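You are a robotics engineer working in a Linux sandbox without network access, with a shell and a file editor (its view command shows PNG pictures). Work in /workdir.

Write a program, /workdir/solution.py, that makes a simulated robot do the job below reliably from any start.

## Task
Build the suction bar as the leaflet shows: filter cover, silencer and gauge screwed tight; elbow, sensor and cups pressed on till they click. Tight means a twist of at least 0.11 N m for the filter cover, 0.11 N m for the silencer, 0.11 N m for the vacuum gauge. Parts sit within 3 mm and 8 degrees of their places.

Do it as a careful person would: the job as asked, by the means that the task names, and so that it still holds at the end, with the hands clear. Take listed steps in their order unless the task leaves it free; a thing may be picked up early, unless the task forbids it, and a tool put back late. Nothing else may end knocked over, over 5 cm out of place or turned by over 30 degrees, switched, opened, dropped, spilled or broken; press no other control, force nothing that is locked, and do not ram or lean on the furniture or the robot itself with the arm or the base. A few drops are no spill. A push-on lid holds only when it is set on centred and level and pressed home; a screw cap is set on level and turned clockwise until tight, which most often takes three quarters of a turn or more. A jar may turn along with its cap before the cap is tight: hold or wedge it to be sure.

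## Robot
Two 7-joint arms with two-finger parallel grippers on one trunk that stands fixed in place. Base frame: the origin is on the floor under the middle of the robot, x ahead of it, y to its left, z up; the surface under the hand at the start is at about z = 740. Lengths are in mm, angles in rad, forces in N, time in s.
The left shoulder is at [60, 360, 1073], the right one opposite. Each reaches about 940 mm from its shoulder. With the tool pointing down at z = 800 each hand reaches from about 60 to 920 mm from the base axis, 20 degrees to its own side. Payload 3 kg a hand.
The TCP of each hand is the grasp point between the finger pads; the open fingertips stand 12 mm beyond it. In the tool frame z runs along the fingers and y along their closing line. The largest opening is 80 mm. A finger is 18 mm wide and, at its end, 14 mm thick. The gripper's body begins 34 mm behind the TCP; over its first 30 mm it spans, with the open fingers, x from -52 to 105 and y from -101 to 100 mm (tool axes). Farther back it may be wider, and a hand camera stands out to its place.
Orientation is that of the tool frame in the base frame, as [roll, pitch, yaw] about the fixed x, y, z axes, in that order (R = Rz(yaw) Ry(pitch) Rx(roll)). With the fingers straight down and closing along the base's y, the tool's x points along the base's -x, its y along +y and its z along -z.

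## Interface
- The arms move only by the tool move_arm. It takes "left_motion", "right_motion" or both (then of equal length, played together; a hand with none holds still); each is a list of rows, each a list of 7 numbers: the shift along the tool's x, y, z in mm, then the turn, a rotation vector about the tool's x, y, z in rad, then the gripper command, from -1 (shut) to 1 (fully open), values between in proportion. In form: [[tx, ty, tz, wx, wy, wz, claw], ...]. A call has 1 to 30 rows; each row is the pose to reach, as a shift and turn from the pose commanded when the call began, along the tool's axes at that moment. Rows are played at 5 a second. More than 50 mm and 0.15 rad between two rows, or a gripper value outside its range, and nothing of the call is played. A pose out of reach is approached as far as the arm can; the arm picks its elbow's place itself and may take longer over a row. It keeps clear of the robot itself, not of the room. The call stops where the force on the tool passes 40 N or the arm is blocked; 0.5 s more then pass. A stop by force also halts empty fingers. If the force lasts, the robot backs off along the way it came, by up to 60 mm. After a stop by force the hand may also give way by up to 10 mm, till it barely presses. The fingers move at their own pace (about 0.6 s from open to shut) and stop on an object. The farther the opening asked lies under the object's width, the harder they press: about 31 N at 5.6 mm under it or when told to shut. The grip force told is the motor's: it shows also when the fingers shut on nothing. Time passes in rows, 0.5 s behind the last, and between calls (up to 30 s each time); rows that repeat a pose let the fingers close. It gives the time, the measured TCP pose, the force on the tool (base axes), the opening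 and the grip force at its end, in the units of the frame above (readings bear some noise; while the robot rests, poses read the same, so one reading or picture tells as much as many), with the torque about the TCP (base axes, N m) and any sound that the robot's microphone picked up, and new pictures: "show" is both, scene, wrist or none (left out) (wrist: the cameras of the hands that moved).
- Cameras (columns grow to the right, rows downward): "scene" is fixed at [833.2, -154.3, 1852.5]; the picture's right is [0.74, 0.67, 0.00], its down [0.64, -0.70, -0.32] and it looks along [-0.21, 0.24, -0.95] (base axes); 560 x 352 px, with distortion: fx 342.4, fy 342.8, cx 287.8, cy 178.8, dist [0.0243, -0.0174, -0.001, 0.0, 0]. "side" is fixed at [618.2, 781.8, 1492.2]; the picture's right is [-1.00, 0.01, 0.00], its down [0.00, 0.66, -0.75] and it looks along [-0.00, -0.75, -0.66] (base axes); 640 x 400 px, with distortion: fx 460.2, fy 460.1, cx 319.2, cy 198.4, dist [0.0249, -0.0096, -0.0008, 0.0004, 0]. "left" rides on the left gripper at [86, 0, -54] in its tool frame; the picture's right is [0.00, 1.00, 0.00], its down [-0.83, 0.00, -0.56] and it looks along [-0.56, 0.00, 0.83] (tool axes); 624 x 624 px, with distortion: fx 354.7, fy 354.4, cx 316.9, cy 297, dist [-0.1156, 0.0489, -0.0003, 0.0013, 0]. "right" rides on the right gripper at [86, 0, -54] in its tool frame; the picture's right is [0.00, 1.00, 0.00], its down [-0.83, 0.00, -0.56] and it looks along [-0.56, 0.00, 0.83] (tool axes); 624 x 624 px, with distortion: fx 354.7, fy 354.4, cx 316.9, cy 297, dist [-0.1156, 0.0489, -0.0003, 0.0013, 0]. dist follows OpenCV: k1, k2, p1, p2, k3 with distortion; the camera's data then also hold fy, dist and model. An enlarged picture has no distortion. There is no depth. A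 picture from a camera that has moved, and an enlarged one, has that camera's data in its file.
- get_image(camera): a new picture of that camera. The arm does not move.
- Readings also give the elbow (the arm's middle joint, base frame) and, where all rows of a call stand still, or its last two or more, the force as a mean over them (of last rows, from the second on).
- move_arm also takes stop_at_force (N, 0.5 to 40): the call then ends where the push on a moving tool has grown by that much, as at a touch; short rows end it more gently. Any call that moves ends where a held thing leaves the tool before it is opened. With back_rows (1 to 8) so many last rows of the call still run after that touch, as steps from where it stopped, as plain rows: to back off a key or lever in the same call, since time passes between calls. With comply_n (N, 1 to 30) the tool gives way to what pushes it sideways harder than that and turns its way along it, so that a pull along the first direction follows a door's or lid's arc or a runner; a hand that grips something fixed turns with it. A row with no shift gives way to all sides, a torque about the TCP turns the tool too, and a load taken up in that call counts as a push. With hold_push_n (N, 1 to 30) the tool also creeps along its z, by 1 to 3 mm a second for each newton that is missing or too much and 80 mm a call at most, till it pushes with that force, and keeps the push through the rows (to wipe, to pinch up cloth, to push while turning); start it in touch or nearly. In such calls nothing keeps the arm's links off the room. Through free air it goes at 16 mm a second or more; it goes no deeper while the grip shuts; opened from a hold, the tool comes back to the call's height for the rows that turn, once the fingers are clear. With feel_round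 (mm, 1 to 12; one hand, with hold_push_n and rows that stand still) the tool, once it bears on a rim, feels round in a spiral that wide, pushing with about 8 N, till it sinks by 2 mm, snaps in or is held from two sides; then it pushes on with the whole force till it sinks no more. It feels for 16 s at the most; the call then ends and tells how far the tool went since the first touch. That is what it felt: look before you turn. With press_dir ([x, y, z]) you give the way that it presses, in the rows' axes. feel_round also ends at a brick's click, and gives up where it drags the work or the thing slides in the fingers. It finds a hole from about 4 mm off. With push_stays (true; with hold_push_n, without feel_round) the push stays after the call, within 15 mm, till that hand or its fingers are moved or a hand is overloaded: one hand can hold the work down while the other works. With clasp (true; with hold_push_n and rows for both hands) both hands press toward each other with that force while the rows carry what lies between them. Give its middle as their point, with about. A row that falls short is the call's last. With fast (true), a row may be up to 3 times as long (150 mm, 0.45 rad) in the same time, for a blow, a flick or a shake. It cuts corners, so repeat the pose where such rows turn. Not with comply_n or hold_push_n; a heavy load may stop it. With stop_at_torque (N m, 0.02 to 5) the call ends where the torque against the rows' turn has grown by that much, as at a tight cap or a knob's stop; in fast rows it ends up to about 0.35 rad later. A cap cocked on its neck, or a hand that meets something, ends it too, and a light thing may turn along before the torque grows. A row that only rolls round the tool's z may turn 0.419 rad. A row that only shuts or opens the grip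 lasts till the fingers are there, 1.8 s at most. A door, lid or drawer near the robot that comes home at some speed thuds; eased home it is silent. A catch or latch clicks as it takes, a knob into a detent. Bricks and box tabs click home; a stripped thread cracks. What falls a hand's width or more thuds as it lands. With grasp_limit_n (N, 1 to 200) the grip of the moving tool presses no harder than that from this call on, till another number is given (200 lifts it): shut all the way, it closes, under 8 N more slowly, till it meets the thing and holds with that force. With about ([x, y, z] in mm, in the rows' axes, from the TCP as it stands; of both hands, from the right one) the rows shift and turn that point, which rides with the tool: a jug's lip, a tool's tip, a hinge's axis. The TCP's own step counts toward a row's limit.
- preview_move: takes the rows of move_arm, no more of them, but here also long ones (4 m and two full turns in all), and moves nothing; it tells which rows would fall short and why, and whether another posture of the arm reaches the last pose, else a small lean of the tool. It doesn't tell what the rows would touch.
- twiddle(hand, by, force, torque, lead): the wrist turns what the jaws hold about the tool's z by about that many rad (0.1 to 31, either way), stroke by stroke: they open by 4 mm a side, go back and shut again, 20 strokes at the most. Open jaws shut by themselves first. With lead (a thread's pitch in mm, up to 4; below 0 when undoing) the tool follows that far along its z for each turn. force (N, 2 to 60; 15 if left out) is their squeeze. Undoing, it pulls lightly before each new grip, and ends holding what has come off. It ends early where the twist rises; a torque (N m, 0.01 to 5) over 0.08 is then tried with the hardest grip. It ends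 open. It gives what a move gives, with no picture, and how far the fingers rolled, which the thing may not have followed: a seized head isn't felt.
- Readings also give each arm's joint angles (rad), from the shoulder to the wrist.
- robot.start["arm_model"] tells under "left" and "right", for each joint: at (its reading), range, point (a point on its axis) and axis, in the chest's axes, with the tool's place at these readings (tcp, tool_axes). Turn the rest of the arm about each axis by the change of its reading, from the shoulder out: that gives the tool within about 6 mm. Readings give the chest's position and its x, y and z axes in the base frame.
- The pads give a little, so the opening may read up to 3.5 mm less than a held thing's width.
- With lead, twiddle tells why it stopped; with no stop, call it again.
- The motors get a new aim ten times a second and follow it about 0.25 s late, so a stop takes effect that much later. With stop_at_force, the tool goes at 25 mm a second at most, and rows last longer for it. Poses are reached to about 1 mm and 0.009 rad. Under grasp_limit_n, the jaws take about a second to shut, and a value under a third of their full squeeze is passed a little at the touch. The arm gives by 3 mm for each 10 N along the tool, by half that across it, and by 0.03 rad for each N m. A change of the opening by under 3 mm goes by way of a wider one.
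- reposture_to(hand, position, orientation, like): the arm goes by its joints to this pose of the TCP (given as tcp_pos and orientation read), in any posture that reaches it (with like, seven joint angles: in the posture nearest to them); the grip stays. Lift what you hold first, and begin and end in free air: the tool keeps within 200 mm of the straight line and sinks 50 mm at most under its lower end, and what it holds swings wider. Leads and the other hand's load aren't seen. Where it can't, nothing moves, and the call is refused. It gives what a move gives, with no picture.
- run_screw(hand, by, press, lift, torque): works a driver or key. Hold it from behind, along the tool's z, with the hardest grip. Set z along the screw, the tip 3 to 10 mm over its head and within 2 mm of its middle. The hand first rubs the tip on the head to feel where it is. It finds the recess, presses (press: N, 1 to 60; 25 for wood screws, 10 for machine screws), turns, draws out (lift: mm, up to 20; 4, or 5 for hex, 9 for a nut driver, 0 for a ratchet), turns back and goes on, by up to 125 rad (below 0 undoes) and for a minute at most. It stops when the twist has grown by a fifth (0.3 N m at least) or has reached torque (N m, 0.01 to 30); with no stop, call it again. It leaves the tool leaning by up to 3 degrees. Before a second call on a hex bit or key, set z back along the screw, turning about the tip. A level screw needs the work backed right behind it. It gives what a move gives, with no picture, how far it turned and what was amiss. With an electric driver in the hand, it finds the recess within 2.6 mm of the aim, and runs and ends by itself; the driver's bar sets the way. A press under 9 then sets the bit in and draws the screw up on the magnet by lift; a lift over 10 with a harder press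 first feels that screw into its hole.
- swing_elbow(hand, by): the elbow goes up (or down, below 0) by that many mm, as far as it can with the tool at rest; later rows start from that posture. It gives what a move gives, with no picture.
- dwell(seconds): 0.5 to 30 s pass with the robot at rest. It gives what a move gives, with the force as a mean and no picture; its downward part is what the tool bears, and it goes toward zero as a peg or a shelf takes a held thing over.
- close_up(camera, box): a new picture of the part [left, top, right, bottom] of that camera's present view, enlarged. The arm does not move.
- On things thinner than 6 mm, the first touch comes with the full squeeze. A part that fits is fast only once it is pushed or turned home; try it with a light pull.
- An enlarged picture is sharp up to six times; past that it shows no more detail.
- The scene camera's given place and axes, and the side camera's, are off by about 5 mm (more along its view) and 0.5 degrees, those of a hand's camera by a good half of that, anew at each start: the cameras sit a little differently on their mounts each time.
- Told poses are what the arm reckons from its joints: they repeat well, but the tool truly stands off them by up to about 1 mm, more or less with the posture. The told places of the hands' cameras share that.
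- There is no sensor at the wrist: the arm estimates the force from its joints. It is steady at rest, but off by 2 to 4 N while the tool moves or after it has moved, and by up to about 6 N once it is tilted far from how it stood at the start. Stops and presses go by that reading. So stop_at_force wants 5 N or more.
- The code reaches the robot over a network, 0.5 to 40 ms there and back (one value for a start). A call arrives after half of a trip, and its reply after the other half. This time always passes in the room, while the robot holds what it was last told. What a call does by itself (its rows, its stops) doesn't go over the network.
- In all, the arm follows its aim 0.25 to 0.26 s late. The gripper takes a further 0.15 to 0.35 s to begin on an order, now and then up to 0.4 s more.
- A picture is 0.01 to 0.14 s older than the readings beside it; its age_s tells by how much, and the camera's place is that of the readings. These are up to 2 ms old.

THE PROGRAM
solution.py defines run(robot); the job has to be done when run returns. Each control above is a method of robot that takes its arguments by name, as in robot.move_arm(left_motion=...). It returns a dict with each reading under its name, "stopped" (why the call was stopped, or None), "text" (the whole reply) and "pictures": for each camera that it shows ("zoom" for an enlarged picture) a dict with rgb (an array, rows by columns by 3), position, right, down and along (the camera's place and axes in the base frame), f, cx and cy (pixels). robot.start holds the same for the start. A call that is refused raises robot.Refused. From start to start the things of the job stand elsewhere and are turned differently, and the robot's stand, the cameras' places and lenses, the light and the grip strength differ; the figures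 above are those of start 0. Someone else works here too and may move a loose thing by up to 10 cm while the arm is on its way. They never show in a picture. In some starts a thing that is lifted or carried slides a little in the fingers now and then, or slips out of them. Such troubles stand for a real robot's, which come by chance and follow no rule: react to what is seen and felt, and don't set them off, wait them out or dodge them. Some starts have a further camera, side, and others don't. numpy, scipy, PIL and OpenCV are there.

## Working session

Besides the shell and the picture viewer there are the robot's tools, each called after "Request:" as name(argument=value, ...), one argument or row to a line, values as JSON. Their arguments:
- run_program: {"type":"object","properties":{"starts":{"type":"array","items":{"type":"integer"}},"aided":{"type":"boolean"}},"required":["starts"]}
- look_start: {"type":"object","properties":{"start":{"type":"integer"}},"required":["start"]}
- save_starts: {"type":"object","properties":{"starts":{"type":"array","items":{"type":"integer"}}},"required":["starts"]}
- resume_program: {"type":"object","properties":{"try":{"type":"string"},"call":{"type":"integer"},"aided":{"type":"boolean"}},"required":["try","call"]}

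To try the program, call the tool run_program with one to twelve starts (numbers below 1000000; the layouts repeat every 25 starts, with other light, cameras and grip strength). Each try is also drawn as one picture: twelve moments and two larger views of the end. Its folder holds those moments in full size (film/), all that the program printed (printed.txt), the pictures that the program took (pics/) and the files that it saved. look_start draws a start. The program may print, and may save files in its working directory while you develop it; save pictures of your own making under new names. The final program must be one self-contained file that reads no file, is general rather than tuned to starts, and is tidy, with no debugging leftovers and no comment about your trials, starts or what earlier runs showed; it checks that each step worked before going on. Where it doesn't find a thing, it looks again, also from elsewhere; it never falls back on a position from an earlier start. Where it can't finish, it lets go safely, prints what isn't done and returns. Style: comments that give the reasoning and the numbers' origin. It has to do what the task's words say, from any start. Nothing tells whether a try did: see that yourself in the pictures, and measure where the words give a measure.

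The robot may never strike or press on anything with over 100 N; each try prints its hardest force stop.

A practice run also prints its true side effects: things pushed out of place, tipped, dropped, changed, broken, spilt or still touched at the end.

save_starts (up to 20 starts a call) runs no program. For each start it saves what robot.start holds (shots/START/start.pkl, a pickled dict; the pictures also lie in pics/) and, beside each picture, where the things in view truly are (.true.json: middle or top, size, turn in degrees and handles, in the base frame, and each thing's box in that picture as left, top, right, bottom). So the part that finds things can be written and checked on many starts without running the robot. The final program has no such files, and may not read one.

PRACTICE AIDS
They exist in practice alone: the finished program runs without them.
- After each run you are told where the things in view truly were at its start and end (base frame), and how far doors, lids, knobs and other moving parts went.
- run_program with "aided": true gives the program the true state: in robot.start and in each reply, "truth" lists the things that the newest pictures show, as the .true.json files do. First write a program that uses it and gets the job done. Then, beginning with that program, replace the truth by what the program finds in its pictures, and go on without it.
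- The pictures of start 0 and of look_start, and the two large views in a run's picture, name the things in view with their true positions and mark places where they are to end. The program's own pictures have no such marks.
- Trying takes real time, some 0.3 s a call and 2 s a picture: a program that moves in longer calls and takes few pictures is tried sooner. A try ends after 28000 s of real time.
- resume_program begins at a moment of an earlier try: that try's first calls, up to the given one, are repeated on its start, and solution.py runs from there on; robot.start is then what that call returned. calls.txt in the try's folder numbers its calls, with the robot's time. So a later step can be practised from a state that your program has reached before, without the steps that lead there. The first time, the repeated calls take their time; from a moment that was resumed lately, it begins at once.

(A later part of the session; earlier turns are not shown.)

```bash
cd /workdir && cat src/d_hand.py && cat src/e_plan.py
```

```text
# ----------------------------------------------------------------- the hands
# A stance is (x, y, z, heading, lean): the pinch point between the pads, the tool's turn about
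# the vertical, and its turn about the closing line. At heading 0 the camera is on the robot's
# side of the fingers; a positive lean raises the camera. The stems lie beyond the reach of an
# upright tool, so there the tool leans outward while the part hangs upright between the pads.

PINCH = 4.0           # the pinch point lies this far beyond the TCP, 8 mm short of the fingertips
FULL_OPENING = 80.0
PLAY = 7.0            # the jaws open by this much more than a part's width to let go of it
EASY_STRETCH = 698.0  # shoulder to wrist; by the arm model the straight arm measures 719 mm
FULL_STRETCH = 715.0
ROLL_MIDDLE, ROLL_RANGE = 0.79, 2.65  # the last joint's range, less 0.2 rad at either end


def tool_axes(stances):
    """Axes of the tool, as columns, for one stance or for many."""
    stances = np.asarray(stances, float)
    return Rotation.from_euler("ZY", stances[..., 3:]).as_matrix() * (-1, 1, -1)


def tool_pose(stance):
    axes = tool_axes(stance)
    return pose(stance[:3] - PINCH * axes[:, 2], axes)


def raised(stance, by):
    return np.asarray(stance, float) + (0, 0, by, 0, 0)


def gripper_shape(opening):
    """Fingers and body as boxes in the tool's frame; the first two are the fingertips."""
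    shape = Shape()
    for half_x, half_y, z0, z1, out in ((9, 7.3, -7, 12, 7.3), (10, 6, -15, -5, 14.5), (11, 7.5, -35, -15, 18.5)):
        for sign in (-1, 1):
            shape += block(half_x, half_y, z0, z1, (0, sign * (opening / 2 + out)))
    return shape + block(19, 101, -100, -33.5)


WRIST = (block(13, 17, -80, -42, (-39, 0))     # box opposite the camera
         + block(19, 15, -85, -48, (91, 0))    # camera
         + block(30, 6, -95, -68, (50, 0))     # its stalk
         + block(60, 60, -150, -100)           # flange
         + block(140, 65, -265, -150))         # last links


class Hand:
    """One arm with its gripper and camera."""

    def __init__(self, robot, name):
        self.robot, self.name, self.reply = robot, name, robot.start
        chest = pose(robot.start["chest position"], np.transpose(robot.start["chest axes"]))
        self.shoulder = apply(chest, robot.start["arm_model"][name]["point"][0])
        self.outward = 1 if name == "left" else -1
        self.mount = np.eye(4)  # from the camera as told to the camera as it really sits
        self.opening = FULL_OPENING
        self.aim = self.T
        self.wide = View(robot.get_image(camera=name)["pictures"][name])
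        self.camera = inverse(self.T) @ self.wide.told

    @property
    def T(self):
        turn = Rotation.from_euler("xyz", self.reply[f"{self.name}_orientation"])
        return pose(self.reply[f"{self.name}_tcp_pos"], turn.as_matrix())

    @property
    def width(self):
        return self.reply[f"{self.name}_gripper_width"]

    @property
    def heard(self):
        return str(self.reply.get("heard") or "")

    @property
    def stance(self):
        return self.stance_of(self.T)

    def stance_of(self, T):
        heading = bearing(T[:3, 1]) - np.pi / 2
        return self.unwound(np.r_[apply(T, PINCH * UP), heading, np.arctan2(T[2, 0], -T[2, 2])])

    def roll(self, stances):
        """How far the last joint is from the middle of its range."""
        return stances[..., 3] - bearing(stances[..., :3] - self.shoulder) + self.outward * ROLL_MIDDLE

    def unwound(self, stances):
        """The same stances with the headings counted as the last joint can reach them."""
        stances = np.array(stances, float)
        roll = self.roll(stances)
        stances[..., 3] += wrap(roll) - roll
        return stances

    def stretch(self, stances):
        """Shoulder to wrist, which by the arm model is 207 mm behind the TCP and 88 mm aside."""
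        axis = tool_axes(stances)[..., 2]
        arm = stances[..., :3] - (207 + PINCH) * axis - self.shoulder
        lengthwise = (arm * axis).sum(-1)
        return np.hypot(lengthwise, norm(arm - lengthwise[..., None] * axis) - 88)

    def within_reach(self, stance, limit=EASY_STRETCH):
        """The stance, drawn in toward the shoulder as far as it has to be."""
        stance = np.array(stance, float)
        inward = self.shoulder[:2] - stance[:2]
        for _ in range(200):
            if self.stretch(stance) <= limit:
                break
            stance[:2] += 2 * inward / norm(inward)
        return stance

    def send(self, moves, **options):
        """Play rows of shift and turn from the commanded pose. Gives why the arm stopped early, or None."""
        claw = np.clip(2 * self.opening / FULL_OPENING - 1, -1, 1)
        rows = [[float(value) for value in (*move, claw)] for move in moves]
        self.reply = self.robot.move_arm(**{f"{self.name}_motion": rows}, **options)
        # The commanded pose isn't told, so it is kept count of. A stop sets it to the measured
        # one; in free air that one scatters round it by 0.3 mm, which is averaged out.
        self.aim = self.aim @ pose(moves[-1][:3], moves[-1][3:])
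        miss = inverse(self.aim) @ self.T
        free = np.any(moves) and not options
        if self.reply["stopped"] or (free and norm(miss[:3, 3]) > 1.6):
            self.aim = self.T
        elif free:
            self.aim = self.aim @ pose(miss[:3, 3] / 3, rotvec(miss) / 3)
        return self.reply["stopped"]

    def move(self, *stances, pace=45.0, **options):
        """Go through the stances in straight lines, pace mm to a row."""
        rows, start = [], self.stance_of(self.aim)
        for number, end in enumerate(stances):
            way = end - start
            # A row may turn 0.15 rad; a repeated row keeps the arm from cutting a corner.
            count = int(max(norm(way[:3]) / pace, norm(way[3:]) / 0.135)) + 1
            rows += rows[-1:] * (number > 0)
            rows += [self.within_reach(start + way * (i + 1) / count, FULL_STRETCH + 2) for i in range(count)]
            start = end
        for first in range(0, len(rows), 30):
            moves = [inverse(self.aim) @ tool_pose(row) for row in rows[first:first + 30]]
            if self.send([np.r_[move[:3, 3], rotvec(move)] for move in moves], **options):
                break
        return self.reply["stopped"]

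    def roll_to(self, stance, pace=0.4, **options):
        """Go to an upright stance by rolling about the tool's axis alone, which allows longer rows."""
        turn = self.stance_of(self.aim)[3] - stance[3]
        end = np.r_[(inverse(self.aim) @ tool_pose(stance))[:3, 3], 0, 0, turn]
        count = min(30, int(abs(turn) / pace) + 1)
        return self.send([end * (i + 1) / count for i in range(count)], **options)

    def travel(self, stance, height):
        """Go to a stance by way of a height that clears everything, and make sure of arriving."""
        here, stance = self.stance, self.unwound(stance)
        over = [raised(end, height - end[2]) for end in (here, stance) if end[2] < height - 1]
        stopped = self.move(*over, stance)
        if not stopped and norm(self.stance[:3] - stance[:3]) > 3:
            stopped = self.move(stance)
        if stopped or norm(self.stance[:3] - stance[:3]) > 6:
            raise Trouble(f"the {self.name} hand did not get to its place ({stopped or 'out of reach'})")

    def jaws(self, opening, **options):
        """Open or shut the fingers with the arm at rest."""
        self.opening = opening
        self.send([np.zeros(6)], **options)

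    def outlook(self):
        """The camera as it stands now, for working out what a picture would show."""
        self.wide.T = self.T @ self.camera @ self.mount
        self.wide.screens = [(gripper_shape(self.width), self.T)]
        return self.wide

    def look(self):
        picture = self.robot.get_image(camera=self.name)["pictures"][self.name]
        return View(picture, self.mount, self.outlook().screens)

    def look_closely(self, point, margin):
        """An enlarged picture of a point and margin mm around it."""
        wide = self.outlook()
        side = wide.size.min()
        half = np.clip(margin * wide.scale(point), side / 12, side / 2)  # sharp up to six times
        middle = np.clip(wide.project(point), half, wide.size - half)
        box = [int(value) for value in (*(middle - half), *(middle + half))]
        picture = self.robot.close_up(camera=self.name, box=box)["pictures"]["zoom"]
        return View(picture, self.mount, wide.screens)
# ------------------------------------------------------------------ planning

LEANS = np.radians([0, 6, 12, 18, 24, 30, 36, 42, 48, -8, -16, -22, -26, -30])
APPROACH = 14.0  # the jaws come down open by this much more than a part's width


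@dataclass(eq=False)
class Part:
    kind: Kind
    T: np.ndarray  # its pose as last seen

    @property
    def middle(self):
        return self.kind.middle(self.T)

    @property
    def upright(self):
        return slant(self.T) < 0.25


@dataclass
class Grasp:
    hand: Hand
    part: Part
    stance: np.ndarray
    width: float
    held: np.ndarray  # the part's pose in the tool's frame
    cost: float

    @property
    def carried(self):
        return self.hand.T @ self.held


@dataclass
class Obstacles:
    """What the hand has to keep clear of: points on the things, and the level of the trays."""
    cloud: np.ndarray
    floor: float

    def clearance(self, stances, opening):
        """The narrowest gap that the hand leaves in each of the stances."""
        axes, pinches = tool_axes(stances), stances[:, :3]
        reach = 150 + norm(pinches[:, :2] - pinches[0, :2]).max()
        near = (norm(self.cloud[:, :2] - pinches[0, :2]) < reach) & (self.cloud[:, 2] > pinches[0, 2] - 35)
        local = ((self.cloud[near] - pinches[:, None]) @ axes + PINCH * UP).astype(np.float32)
        local = np.ascontiguousarray(local.transpose(2, 0, 1))
        gap = np.full(len(stances), 50.0)
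        for low, high in np.float32((gripper_shape(opening) + WRIST).boxes):
            middle, half = (low + high) / 2, (high - low) / 2
            outside = (np.abs(local - middle[:, None, None]) - half[:, None, None]).max(0)
            gap = np.minimum(gap, outside.min(1, initial=50))
            if high[2] < -30:  # only the fingers may go down to the trays and the table
                lowest = pinches[:, 2] + axes[:, 2] @ (middle - PINCH * UP) - np.abs(axes[:, 2]) @ half
                gap = np.minimum(gap, lowest - self.floor)
        return gap


def easiest(hand, choices, opening, obstacles, after):
    """Of (cost, stances) choices, the stance with most room and least strain: (its cost, it), or (inf, None)."""
    best = np.inf, None
    for cost, stances in choices:
        stances = hand.unwound(stances)
        stances = stances[(hand.stretch(stances) < FULL_STRETCH) & (np.abs(hand.roll(stances)) < ROLL_RANGE)]
        if len(stances) and cost < best[0]:
            gap = obstacles.clearance(stances, opening)
            cost = (cost + ((hand.stretch(stances) - EASY_STRETCH).clip(0) / 8) ** 2
                    + ((10 - gap).clip(0) / 3) ** 2 + (stances[:, 4] / 0.45) ** 2
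                    + 0.2 * np.abs(hand.roll(stances) - hand.roll(after)))
            cost[gap < 0] = np.inf
            if cost.min() < best[0]:
                best = cost.min(), stances[cost.argmin()]
    return best


def takings(kind, T):
    """Ways to pinch a part at T: (cost, width, stances that all hold it alike)."""
    on_end, floor = abs(T[2, 2]) > 0.97, kind.lowest(T)
    for rank, pinch in enumerate([*kind.pinches, Pinch(kind.height / 2, kind.height, UP)]):
        across = np.cross(T[:3, 2], UP) if pinch.line is None else T[:3, :3] @ pinch.line
        point = apply(T, pinch.height * UP) + pinch.middle * across
        if abs(across[2]) > 0.25 or (T[2, 2] > 0.97 and pinch.height < kind.height / 2):
            continue
        families = [around(36)] if on_end and pinch.line is None else bearing(across) + [[-np.pi / 2], [np.pi / 2]]
        for lean, headings, aside in itertools.product(LEANS, families, [0] if on_end else [0, -5, 5]):
            # The corner of a fingertip, 8 mm on and 9 mm aside, has to stay over what the part lies on.
            rise = max(0, floor + 8 * np.cos(lean) + 9 * abs(np.sin(lean)) + 1 - point[2])
            if rise < 7:
                place = point + rise * UP + aside * np.cross(across, UP)
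                yield rank + abs(aside) / 2, pinch.width, np.array([(*place, heading, lean) for heading in headings])


def upright_lean(held):
    """The lean at which a held part is upright."""
    return np.arctan2(held[0, 2], -held[2, 2])


def placings(kind, held, goal, headings=around(36)):
    """Stances that have a held part stand upright at goal; a round one may have any of the headings."""
    lean = upright_lean(held)
    if kind.period:
        turn = bearing(goal[:3, 0]) - bearing(tool_axes((0, 0, 0, 0, lean)) @ held[:3, 0])
        headings = turn + np.arange(0, 6, kind.period)
    stances = np.array([(*goal[:3, 3], heading, lean) for heading in headings])
    stances[:, :3] -= tool_axes(stances) @ (held[:3, 3] - PINCH * UP)
    return stances


def onto_seat(seat, bar):
    """A destination: for a part as it is held, the (cost, stances) that put it on a seat."""
    def choices(held, _):
        # A part can be screwed only if the tool's axis is its own.
        if abs(held[1, 2]) < 0.2 and abs(upright_lean(held)) < (0.07 if seat.joint == "screw" else 1.2):
            yield 0, placings(seat.kind, held, bar @ pose((*seat.at, seat.home + seat.drop)))
    return choices


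def onto_spots(part, spots):
    """A destination: one of some free spots, with the part as nearly upright as the hand can turn it."""
    kind, tilt = part.kind, slant(part.T)

    def choices(held, taken):
        lean = upright_lean(held)
        # Let go at up to 14 degrees, every part falls back on its foot; one on its head is laid on its side.
        tilts = [(0, 0), (2, 0.12), (6, 0.24)] + [(10, 1.57), (12, 1.75)] * (tilt > 2.5)
        leans = [(cost, lean - np.sign(lean) * rest) for cost, rest in tilts if abs(held[1, 2]) < 0.2]
        for (cost, lean), (more, spot) in itertools.product([*leans, (40, taken)], spots):
            T = tool_pose(np.array([0, 0, 0, 0, lean])) @ held
            height = -kind.lowest(T)
            if height > 8 * np.cos(lean) + 9 * abs(np.sin(lean)) and -0.8 < lean < 1.15:
                yield cost + more, np.array([(*spot + height * UP, heading, lean) for heading in around(18)])
    return choices


def plan_grasp(hand, part, destination, obstacles):
    """The grasp that best suits both taking a part and setting it down at a destination, or None."""
    kind, options = part.kind, []
    turned_over = [part.T @ pose(kind.height * UP, (np.pi, 0, 0))] * (kind.reversible and not part.upright)
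    for T in [part.T, *turned_over]:
        for cost, width, stances in takings(kind, T):
            held = inverse(tool_pose(stances[0])) @ T
            if apply(held, kind.shape.cloud)[:, 2].min() > -31:  # clear of the gripper's body
                cost, stance = easiest(hand, [(cost, stances)], width + APPROACH, obstacles, hand.stance)
                options.append((cost, width, stances, T, held))
    best, limit = None, np.inf
    for cost, width, stances, T, held in sorted(options, key=lambda option: option[0]):
        if cost < limit:
            more, there = easiest(hand, destination(held, stances[0, 4]), width + PLAY, obstacles, hand.stance)
            if cost + more < limit:
                limit = cost + more
                _, stance = easiest(hand, [(0, stances)], width + APPROACH, obstacles, there)
                best = Grasp(hand, part, stance, width, inverse(tool_pose(stance)) @ T, limit)
    return best


def longest_stroke(hand, stance, opening, obstacles):
    """First and last heading of the longest clockwise turn that the open hand has room for."""
    headings = stance[3] - hand.roll(stance) - span(ROLL_RANGE - 0.1, 0.05)
    gap = obstacles.clearance(np.array([(*stance[:3], heading, 0) for heading in headings]), opening)
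    for need in (5, 3, 1):
        runs = [list(run) for free, run in itertools.groupby(range(len(gap)), lambda i: gap[i] > need) if free]
        run = max(runs, key=len, default=[])
        if len(run) > 25:
            return headings[run[0]], headings[run[-1]]
    raise Trouble("there is no room to turn the hand")
```

```bash
cd /workdir && cat src/f_job.py && cat tmp/dev.py && cat tmp/lib.py
```

```text
# ------------------------------------------------------------------- the job

FOUND = 0.4    # merit from which a match is taken for a part; stray edges give up to about 0.3
HOVER = 10.0   # a held part waits this far over its seat while both are measured
TOUCH = 10.0   # N; well over the 2 to 4 N by which the force reading drifts in a move
ATTEMPTS = 8


class Job:
    """What is known of the bench, and the steps of the work."""

    def __init__(self, robot):
        self.robot = robot
        self.hands = [Hand(robot, "right"), Hand(robot, "left")]
        self.bar = None
        self.scenery = np.zeros((0, 3))
        self.loose = []   # parts that wait on the bench
        self.fitted = {}  # seat: the part on it

    # -- what is where

    def things(self, but=None):
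        parts = [part for part in (*self.loose, *self.fitted.values()) if part is not but]
        return [(BAR, self.bar)] + [(part.kind.shape, part.T) for part in parts]

    def cloud(self, but=None):
        return np.vstack([self.scenery] + [apply(T, shape.cloud(5)) for shape, T in self.things(but)])

    def screens(self, point, but=None):
        """The things that may stand in the way of a look at a point."""
        return [(shape, T) for shape, T in self.things(but)
                if norm(T[:2, 3] - point[:2]) < (260 if shape is BAR else 75)]

    @property
    def table(self):
        return TABLE if self.bar is None else self.bar[2, 3]

    def missing(self, kind):
        return (sum(seat.kind is kind and seat not in self.fitted for seat in SEATS)
                - sum(part.kind is kind for part in self.loose))

    # -- moving about

    def go(self, hand, stance, hanging=12):
        """Bring a hand to a stance, the other one out of its way; hanging mm stand out below the pinch."""
        for other in self.hands:
            if other is not hand:
                self.park(other)
        hand.travel(stance, self.skyline + hanging + 12)

    @property
    def skyline(self):
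        return self.table + max([93] + [seat.home + seat.kind.height for seat in self.fitted])

    def park(self, hand):
        """Out to its own side, well over the bench."""
        stance = np.array([*hand.shoulder[:2] + (500, 120 * hand.outward), TABLE + 240, 0, 0])
        if norm(stance[:3] - hand.stance[:3]) > 30:
            stance[3] = hand.roll(hand.stance) - hand.roll(stance)
            hand.travel(stance, self.skyline + 50)

    def gaze(self, hand, point, distance, turn=0.0, lean=0.0):
        """Hold the camera at about distance from a point, which it sees past the fingers."""
        stance = np.array([*point, bearing(point - hand.shoulder) - hand.outward * turn, lean])
        sight = np.array([-0.35, 0, 0.94])  # in the tool's axes, the middle of the picture's free part
        stance[:3] -= tool_axes(stance) @ (hand.camera[:3, 3] + distance * sight - PINCH * UP)
        stance[2] = max(stance[2], self.skyline + 25)
        self.go(hand, hand.within_reach(stance, EASY_STRETCH - 8))

    # -- looking

    def survey(self):
        """Find the bar, set both cameras right by it, and find the leaflet and the parts."""
        shots, guesses = [], [spot_bar(View(picture)) for picture in self.robot.start["pictures"].values()]
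        for hand in self.hands:
            for aside in (310, 80):
                self.go(hand, (640, aside * hand.outward, TABLE + 230, 0, 0))
                shots.append((hand, hand.look()))
                guesses.append(spot_bar(shots[-1][1]))
            miss, near = min(guesses, key=lambda pair: pair[0])
            if miss > 150:
                raise Trouble("the bar is nowhere to be seen")
            for turn, lean in ((1.6, 0.0), (3.1, 0.4)):
                self.gaze(hand, near[:3, 3] + (-30, 40 * hand.outward, BAR_SIZE[2]), 230, turn, lean)
                shots.append((hand, hand.look()))
                guesses.append(spot_bar(shots[-1][1]))
        guesses = sorted(guesses, key=lambda pair: pair[0])[:3]
        near, _ = max((find_bar(shots[-3][1], T) for _, T in guesses if T is not None), key=lambda pair: pair[1])
        sightings = [(hand, view, *find_bar(view, near)) for hand, view in shots]
        sightings = [sighting[:3] for sighting in sightings if sighting[3] > 0.55]
        if len({hand for hand, _, _ in sightings}) < 2:
            raise Trouble("the bar does not look as it should")
        self.bar, mounts = calibrate(sightings)
        for hand, view in shots:
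            hand.mount = mounts[hand]
            view.T = view.told @ hand.mount
        T, quality = find_leaflet([shots[1][1], shots[5][1]], self.bar)
        if quality > 0.4:
            self.scenery = apply(T @ LEAFLET_LEAN, grid([0], span(210, 10), np.arange(3, 305, 10)))
        for number in (1, 5, 0, 4, 2, 6, 3, 7):
            self.take_stock(shots[number][1], [kind for kind in KINDS if kind is not SPRING],
                            shots[number][1].eye + (150 * (number % 4 < 2), 0, 0), 280)

    def rests(self, kind, levels):
        return [pose((self.table + level) * UP, turn * UP)
                for level in levels for turn in np.arange(kind.looks) * kind.period / kind.looks]

    def take_stock(self, view, kinds, centre, radius, levels=(TRAY,)):
        """Note those parts in a view that are still missing."""
        for kind in kinds:
            if self.missing(kind):
                for merit, T in spot_parts(view, kind, self.rests(kind, levels), centre, radius, [(BAR, self.bar)]):
                    known = [norm(kind.middle(T) - part.kind.middle(part.T)) < kind.radius + part.kind.radius - 4
                             for part in (*self.loose, *self.fitted.values())]
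                    if merit > FOUND and self.missing(kind) and not any(known):
                        self.loose.append(Part(kind, T))

    def search(self, kind, near):
        """Look for the missing parts of a kind in enlarged pictures, from near outward and from several sides."""
        hand = min(self.hands, key=lambda hand: norm(hand.shoulder - near))
        near = np.array([*near[:2], self.table + 20])
        for distance, turn, lean, radius in ((250, 0, 0, 130), (250, 2.6, 0.4, 130), (340, 0.8, 0, 260)):
            self.gaze(hand, near, distance, turn, lean)
            tiles = grid(span(radius, 130), span(radius, 130), [0])
            tiles = near + tiles[np.argsort(norm(tiles))]
            for tile in tiles[hand.outlook().shows(tiles)]:
                self.take_stock(hand.look_closely(tile, 105), [kind], tile, 90, (TRAY, 0))
                if not self.missing(kind):
                    return

    def relocate(self, hand, part):
        """Measure a loose part again from close by, as someone may have moved it. Tells if it is still there."""
        kind, middle = part.kind, part.kind.middle(part.T)
        view = hand.look_closely(middle, kind.radius + 30)
        found = spot_parts(view, kind, self.rests(kind, (TRAY, 0)), part.T[:3, 3], 0, self.screens(middle, part))
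        if not found or found[0][0] < FOUND:
            return False
        part.T = found[0][1]
        return True

    def measure_held(self, grasp, part):
        """See how the part sits in the fingers, where it may have slid or swung."""
        hand, kind = grasp.hand, part.kind
        T = hand.T @ grasp.held
        view = hand.look_closely(kind.middle(T), max(kind.radius, kind.height / 2) + 17)
        frame = hand.T @ pose(PINCH * UP)
        fits = [fit([view], kind.shape, T, (0.7, 1, 0.7, 0.01, 0.03, 0.1 if kind.flats else 0.02), frame=frame)]
        poses = [frame @ pose(turn=(0, swing, 0)) @ inverse(frame) @ T for swing in span(0.4, 0.08)]
        shifts = grid(span(8, 1), [0], span(12, 1)) @ frame[:3, :3].T
        for guess in best_matches(view, kind.shape, poses, shifts, (), 0.5, count=3):
            moved, quality = fit([view], kind.shape, guess, (3, 1, 3, 0.01, 0.1, 0.1), frame=frame)
            fits.append((moved, quality - 0.06))
        T, quality = max(fits, key=lambda pair: pair[1])
        if quality > 0.25:
            grasp.held = inverse(hand.T) @ T

    def local_bar(self, grasp, part):
        """The bar as the camera sees it from here, so that the arm's errors are the same for part and seat."""
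        others = self.things(part)[1:] + [(part.kind.shape, grasp.hand.T @ grasp.held)]
        frame = pose(grasp.hand.stance[:3])
        T, quality = fit([grasp.hand.look()], BAR, self.bar, (1, 1, 1, 0.002, 0.002, 0.004), others, 2.5, frame)
        return T if quality > 0.4 else self.bar

    # -- handling

    def check_hold(self, grasp, part):
        if abs(grasp.hand.width - grasp.width + 1.5) > 4:
            raise Trouble(f"the {part.kind.name} is not in the fingers, which are {grasp.hand.width:.0f} mm apart")

    def pick(self, grasp, part, goal, upright):
        hand = grasp.hand
        hand.opening = FULL_OPENING
        self.go(hand, raised(grasp.stance, 50))
        if not self.relocate(hand, part):
            self.loose.remove(part)
            raise Trouble(f"the {part.kind.name} is no longer where it was")
        grasp = plan_grasp(hand, part, goal, self.cloud(part), upright)
        if grasp is None:
            raise Trouble(f"the {hand.name} hand cannot take the {part.kind.name}")
        hand.opening = grasp.width + APPROACH
        if norm(grasp.stance[3:] - hand.stance[3:]) > 0.25:
            self.go(hand, raised(grasp.stance, 50))
        over = raised(grasp.stance, part.T[2, 3] + part.kind.height + 16 - grasp.stance[2])
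        if hand.move(over, pace=10) or hand.move(grasp.stance, stop_at_force=TOUCH):
            raise Trouble(f"the hand touched something on its way down to the {part.kind.name}")
        hand.jaws(0)
        self.check_hold(grasp, part)
        # The pads have drawn the part to the middle between them.
        held = inverse(hand.T) @ part.T
        grasp.held = pose((0, grasp.held[1, 3] - held[1, 3], 0)) @ held
        self.loose.remove(part)
        hand.move(raised(hand.stance, 25), pace=13)
        self.check_hold(grasp, part)
        return grasp

    def let_go(self, grasp, rise=40):
        hand = grasp.hand
        hand.jaws(grasp.width + PLAY, grasp_limit_n=200)
        hand.move(raised(hand.stance, rise), pace=15)

    def set_on(self, grasp, part, seat):
        """Bring a held part over its seat, line it up by sight and lower it. Gives the stance that has it home."""
        hand, kind, cloud = grasp.hand, part.kind, self.cloud(part)
        home = pose((*seat.at, seat.home))
        _, stance = easiest(hand, raised(placings(kind, grasp.held, self.bar @ home), seat.drop),
                            grasp.width + PLAY, cloud, hand.stance)
        if seat.joint == "screw":
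            stance[3], _ = longest_stroke(hand, stance, grasp.width + PLAY, cloud)
        way = seat.entry - seat.home
        self.go(hand, raised(stance, way + HOVER), hanging=stance[2] - self.table - seat.home)
        for attempt in range(4):
            self.check_hold(grasp, part)
            bar = self.local_bar(grasp, part)
            self.measure_held(grasp, part)
            stances = hand.unwound(placings(kind, grasp.held, bar @ home, stance[3:4]))
            stance = stances[np.abs(stances[:, 3] - stance[3]).argmin()]
            hand.move(raised(stance, way + 5))
            end = {"slide": seat.drop, "screw": THREAD_TURNS * seat.lead - 1.5, "click": -5}[seat.joint]
            hand.move(raised(stance, end), stop_at_force=TOUCH + 4)
            self.check_hold(grasp, part)
            short = hand.stance[2] - stance[2]
            if seat.joint == "click" and "snap" not in hand.heard and short < way - 3:
                hand.move(raised(stance, -10), pace=2, stop_at_force=25)
            if {"slide": short < way - 8, "screw": short < end + 3.5, "click": "snap" in hand.heard}[seat.joint]:
                return stance
            hand.move(raised(stance, way + HOVER), pace=10)
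        raise Trouble(f"the {kind.name} does not go onto its seat")

    def screw(self, grasp, part, seat, home):
        """Turn a part clockwise, stroke by stroke, till it is tight."""
        hand = grasp.hand
        first, last = longest_stroke(hand, home, grasp.width + PLAY, self.cloud(part))
        whole, turned, stops = 2 * np.pi * THREAD_TURNS, 0.0, 0
        axis = (tool_pose(home) @ grasp.held)[:2, 3]

        def on_thread(heading, turned):
            return np.array([*axis, home[2] + seat.lead * max(0, whole - turned) / (2 * np.pi), heading, 0])

        hand.jaws(0, grasp_limit_n=15)
        while turned < whole + 8:
            start = hand.stance[3]
            if start - last < 0.5:
                hand.jaws(grasp.width + PLAY)
                back = np.linspace(start, first, int((first - start) / 0.4) + 2)[1:]
                if hand.roll_to(on_thread(first, turned)):
                    raise Trouble("the open hand touched something as it turned back")
                hand.jaws(0)
                self.check_hold(grasp, part)
                start = hand.stance[3]
            # Fast while the thread is sure to run free, then slowly up to the shoulder.
            free = whole - 1.5 - turned
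            end = max(last, start - free) if free > 0.5 else last
            stopped = hand.roll_to(raised(on_thread(end, turned + start - end), -0.7),
                                   pace=0.4 if free > 0.5 else 0.1, stop_at_torque=0.25)
            turned += start - hand.stance[3]
            stops = stops + 1 if stopped else 0
            if stops >= 2 and start - hand.stance[3] < 0.4:
                return
        raise Trouble(f"the {part.kind.name} does not get tight")

    def check_seated(self, hand, part, seat):
        """Look at the part on its seat."""
        kind, home = part.kind, self.bar @ pose((*seat.at, seat.home))
        view, others = hand.look_closely(kind.middle(home), kind.radius + 30), self.screens(home[:3, 3])
        turns = [0] if kind.flats else around(kind.looks)
        guesses = best_matches(view, kind.shape, [home @ spin(turn) for turn in turns],
                               grid([0], [0], [0]), others, 0.8, count=3)
        fits = [fit([view], kind.shape, T, (0.7, 0.7, 2, 0.02, 0.02, 0.2), others) for T in guesses]
        part.T, quality = max(fits, key=lambda pair: pair[1])

    def free_spots(self):
        """Places on the strip tray that parts have left."""
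        return [pose((*self.left_from[kind][:2], self.table + TRAY)) for kind in (SILENCER, GAUGE, COVER)]

    def hand_over(self, part, goal):
        """Set a part down where a hand can take it that also reaches its goal."""
        cloud, plans = self.cloud(part), []
        for spot, giver, taker in itertools.product(self.free_spots(), self.hands, self.hands):
            give = plan_grasp(giver, part, spot, cloud)
            take = give and plan_grasp(taker, Part(part.kind, spot), goal, cloud)
            if take:
                plans.append((give.cost + take.cost, give, spot))
        if not plans:
            raise Trouble(f"no hand can bring the {part.kind.name} to its seat")
        _, grasp, spot = min(plans, key=lambda plan: plan[0])
        grasp, hand = self.pick(grasp, part, spot, False), grasp.hand
        _, stance = easiest(hand, placings(part.kind, grasp.held, spot), grasp.width + PLAY, cloud, hand.stance)
        self.go(hand, raised(stance, 15), hanging=part.kind.height)
        self.measure_held(grasp, part)
        [stance] = placings(part.kind, grasp.held, spot, stance[3:4])
        hand.move(raised(stance, -0.5), stop_at_force=TOUCH)
        self.let_go(grasp)
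        self.loose.append(Part(part.kind, spot))

    def attempt(self, seat):
        kind, upright = seat.kind, seat.joint == "screw"
        goal = self.bar @ pose((*seat.at, seat.home + seat.drop))
        if self.missing(kind):
            bushes = [part.T[:3, 3] for part in self.loose if part.kind is BUSH]
            self.search(kind, self.left_from.get(kind, np.mean(bushes, 0) if bushes else self.bar[:3, 3]))
        parts = sorted((part for part in self.loose if part.kind is kind), key=lambda part: part.T[0, 3])
        if not parts:
            raise Trouble(f"no {kind.name} is to be seen")
        plans = [(plan_grasp(hand, part, goal, self.cloud(part), upright), part) for part in parts for hand in self.hands]
        plans = [plan for plan in plans if plan[0]]
        if not plans:
            self.left_from[kind] = parts[0].T[:3, 3]
            return self.hand_over(parts[0], goal)
        grasp, part = min(plans, key=lambda plan: plan[0].cost + plan[1].T[0, 3] / 100)
        self.left_from[kind] = part.T[:3, 3]
        grasp = self.pick(grasp, part, goal, upright)
        home = self.set_on(grasp, part, seat)
        if seat.joint == "screw":
            self.screw(grasp, part, seat, home)
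        self.let_go(grasp)
        self.check_seated(grasp.hand, part, seat)
        self.fitted[seat] = part

    def build(self):
        self.left_from = {}
        self.survey()
        for seat in SEATS:
            for _ in range(3):
                try:
                    self.attempt(seat)
                except Trouble as trouble:
                    print(f"{seat.kind.name}: {trouble}")
                    for hand in self.hands:
                        if hand.stance[2] < self.skyline + 100:
                            hand.jaws(max(hand.width + PLAY, hand.opening), grasp_limit_n=200)
                            hand.move(raised(hand.stance, 30))
                            hand.opening = FULL_OPENING
                    if "to be seen" in str(trouble):
                        return
                if seat in self.fitted:
                    break
        for hand in self.hands:
            self.park(hand)


def run(robot):
    job = Job(robot)
    job.build()


# ======================= development tail =======================
import pickle, time, sys, traceback, functools
np.set_printoptions(precision=1, suppress=True, linewidth=200)
_LOG = open('log.txt', 'w', buffering=1)
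_S = dict(n=0, t=0.0, truth={}, k=0, view=None, fit=[], rec=[])
def _log(*a): print(f"[{_S['n']:3d} {_S['t']:6.1f}]", *a, file=_LOG)
class _Robot:
    def __init__(s, r): s._r = r; s.start = r.start; s.Refused = r.Refused; s._truth(r.start)
    def _truth(s, rep):
        tr = rep.get('truth')
        if not tr: return
        _S['rawtruth'] = tr
    def __getattr__(s, name):
        f = getattr(s._r, name)
        def call(**kw):
            _S['n'] += 1
            rep = f(**kw); _S['t'] = rep.get('clock', _S['t']); s._truth(rep)
            if name == 'move_arm':
                h = 'left' if 'left_motion' in kw else 'right'
                o = {k: v for k, v in kw.items() if 'motion' not in k}
                _log('     mv', h[0], len(kw[h + '_motion']), np.array(rep[h + '_tcp_pos']), 'yaw %.2f' % rep[h + '_orientation'][2], 'F', np.array(rep[h + '_contact_force']), 'Mz', rep[h + '_moment'][2], 'w', rep[h + '_gripper_width'], rep[h + '_gripper_force'], o or '', 'STOP ' + rep['stopped'][:110] if rep['stopped'] else '', 'HEARD ' + str(rep['heard']) if rep.get('heard') else '')
            elif name not in ('get_image', 'close_up'): _log('    ', name, kw, rep['text'][:300].replace('\n', ' '))
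            else: _S['pic'] = list(rep['pictures'].values())[0]
            return rep
        return call
def _overlay(view, items, text):
    im = np.clip(view.image, 0, 255).astype(np.uint8)[..., ::-1].copy()
    for k, (shape, T, others) in enumerate(items):
        _, px, _ = view.outline(shape, T, others, max(0.7, 7 / view.scale(T[:3, 3])))
        for p in px: cv2.circle(im, tuple(int(round(x * 8)) for x in p), 9, [(0, 255, 0), (255, 0, 255)][k % 2], -1, cv2.LINE_AA, 3)
    cv2.putText(im, text, (3, 615), 0, 0.9, (0, 255, 255), 2)
    cv2.imwrite(f"o{_S['n']:03d}_{text.split()[0]}_{text.split()[1]}.jpg", im)
def _d(A, B):
    return np.r_[B[:3, 3] - A[:3, 3], np.degrees(rotvec(B @ inverse(A)))]
_fit = fit
def fit(views, shape, T, spread, others=(), *a, **k):
    R, q = _fit(views, shape, T, spread, others, *a, **k); _S['fit'].append((views[0], shape, T, R, q, others)); _S['fit'] = _S['fit'][-40:]; return R, q
_spot = spot_parts
def spot_parts(view, kind, *a, **k):
    t = time.process_time(); F = _spot(view, kind, *a, **k); _S['view'] = view; _S['found'] = F
    _log('   spot', kind.name, '%.1fs' % (time.process_time() - t), *['%.2f %s s%.0f' % (m, T[:3, 3], np.degrees(slant(T))) for m, T in F[:5] if m > .2]); return F
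def _short(k): return k.name.split()[-1]
def _keep(tag, **kw): _S['rec'].append(dict(tag=tag, n=_S['n'], pic=_S.get('pic'), truth=_S.get('rawtruth'), **kw))
def _wrap(name):
    def deco(g):
        f = getattr(Job, name, None)
        if f: setattr(Job, name, lambda self, *a, **k: g(f, self, *a, **k))
    return deco
@_wrap('survey')
def _(f, job):
    f(job); _log('BAR', job.bar[:3, 3], rotvec(job.bar)[2].round(4), 'scenery', len(job.scenery), *[f'{_short(p.kind)}{p.T[:3,3]}' for p in job.loose])
@_wrap('attempt')
def _(f, job, seat):
    _log('== SEAT', SEATS.index(seat), seat.kind.name)
    _keep('state', seat=SEATS.index(seat), bar=job.bar, mounts=[h.mount for h in job.hands], scenery=job.scenery, loose=[(p.kind.name, p.T) for p in job.loose], fitted=[(SEATS.index(s), p.T) for s, p in job.fitted.items()])
    try: return f(job, seat)
    except Trouble as e: _log('TROUBLE', e); raise
@_wrap('relocate')
def _(f, job, hand, part):
    T = part.T; r = f(job, hand, part); m = _S['found'][0][0] if _S['found'] else 0
    _log('  RELOC', _short(part.kind), r, '%.2f' % m, part.T[:3, 3], _d(T, part.T))
    _overlay(_S['view'], [(part.kind.shape, part.T, job.screens(part.T[:3, 3], part))], f'reloc {_short(part.kind)} {m:.2f}')
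    _keep('reloc', kind=part.kind.name, T0=T, T=part.T, mount=hand.mount, hand=hand.T, w=hand.width, bar=job.bar); return r
@_wrap('pick')
def _(f, job, grasp, part, *a, **k):
    _log('  PLAN', grasp.hand.name, 'cost %.1f' % grasp.cost, grasp.stance[:3], np.degrees(grasp.stance[3:]), 'w', grasp.width); return f(job, grasp, part, *a, **k)
@_wrap('measure_held')
def _(f, job, grasp, part):
    H = grasp.held; _S['fit'] = []; r = f(job, grasp, part); h = grasp.hand
    _log('  HELD', _short(part.kind), 'tool d', _d(H, grasp.held), 'q', *['%.2f' % x[4] for x in _S['fit']], 'free', _d(H, inverse(h.T) @ max(_S['fit'][1:], key=lambda x: x[4])[3]))
    _overlay(_S['fit'][0][0], [(part.kind.shape, h.T @ grasp.held, ())], f"held {_short(part.kind)} {_S['fit'][0][4]:.2f}")
    _keep('held', kind=part.kind.name, T0=h.T @ H, T=h.T @ grasp.held, mount=h.mount, hand=h.T, w=h.width, bar=job.bar); return r
@_wrap('local_bar')
def _(f, job, *a):
    r = f(job, *a); v, sh, T, R, q, o = _S['fit'][-1]; p = pose((v.eye[0], v.eye[1], 790))
    _log('  LBAR q %.2f' % q, _d(p, R @ inverse(T) @ p)); _overlay(v, [(BAR, R, o)], f'bar local {q:.2f}'); _S['lbar'] = r; return r
@_wrap('set_on')
def _(f, job, grasp, part, seat):
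    r = f(job, grasp, part, seat); _log('  SET short', grasp.hand.stance[:3] - r[:3], np.degrees(r[3:])); return r
@_wrap('check_seated')
def _(f, job, hand, part, seat):
    _S['fit'] = []
    try: return f(job, hand, part, seat)
    finally:
        v, sh, T, R, q, o = max((x for x in _S['fit'] if x[1] is not BAR), key=lambda x: x[4]); home = job.bar @ pose((*seat.at, seat.home))
        _log('  SEATED', _short(part.kind), 'q %.2f' % q, _d(home, R)); _overlay(v, [(sh, R, o)], f'seated {_short(part.kind)} {q:.2f}')
        _keep('seated', kind=part.kind.name, seat=SEATS.index(seat), T=R, mount=hand.mount, hand=hand.T, w=hand.width, bar=job.bar, lbar=_S.get('lbar'))
_run = run
def run(robot):
    try: _run(_Robot(robot))
    except Exception: _log(traceback.format_exc()); print(traceback.format_exc()[-600:])
    pickle.dump(_S['rec'], open('rec.pkl', 'wb')); _log('END cpu', time.process_time())
import glob,pickle,json,time,sys
for _f in sorted(glob.glob('/workdir/src/[a-z]_*.py')): exec(compile(open(_f).read(),_f,'exec'))
np.set_printoptions(precision=2,suppress=True,linewidth=170)
def truth(s):
    T={}
    for f in glob.glob(f'/workdir/shots/{s%25}/pics/*.true.json'):
        for t in json.load(open(f))['things']: T[(t['name'],tuple(t['centre']))]=t
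    out=[]
    for t in T.values():
        n=t['name'].split()[-1]; c=np.array(t['centre'][:2]+[748.]); a=np.radians(t['yaw']); u=np.array([np.cos(a),np.sin(a),0])
        if n=='elbow': c=c+6*u
        out.append((n,c,a))
        if n=='cartridge': out+=[(m,c+60*(i+1)*u,a) for i,m in enumerate(['silencer','gauge','sensor'])]
    return out
def overlay(view,items,scale=1,text=''):
    im=np.clip(view.image,0,255).astype(np.uint8)[...,::-1].copy()
    im=cv2.resize(im,None,fx=scale,fy=scale,interpolation=cv2.INTER_CUBIC)
    for k,(shape,T,*rest) in enumerate(items):
        _,px,_=view.outline(shape,T,rest[0] if rest else (),max(0.7,4/view.scale(T[:3,3])/scale))
        for p in (px+.5)*scale-.5: cv2.circle(im,tuple(int(round(x*8)) for x in p),6,[(0,255,0),(255,0,255),(0,255,255)][k%3],-1,cv2.LINE_AA,3)
    cv2.putText(im,text,(3,16),0,0.55,(0,255,255),1)
    return im
def montage(ims,cols,out='/workdir/tmp/a.png',sc=1):
    ims=[cv2.resize(i,None,fx=sc,fy=sc,interpolation=cv2.INTER_AREA) for i in ims]
    H=max(i.shape[0] for i in ims);W=max(i.shape[1] for i in ims)
    ims=[cv2.copyMakeBorder(i,0,H-i.shape[0],0,W-i.shape[1],0) for i in ims]
    while len(ims)%cols: ims.append(np.zeros_like(ims[0]))
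    cv2.imwrite(out,np.vstack([np.hstack(ims[i:i+cols]) for i in range(0,len(ims),cols)]))
```

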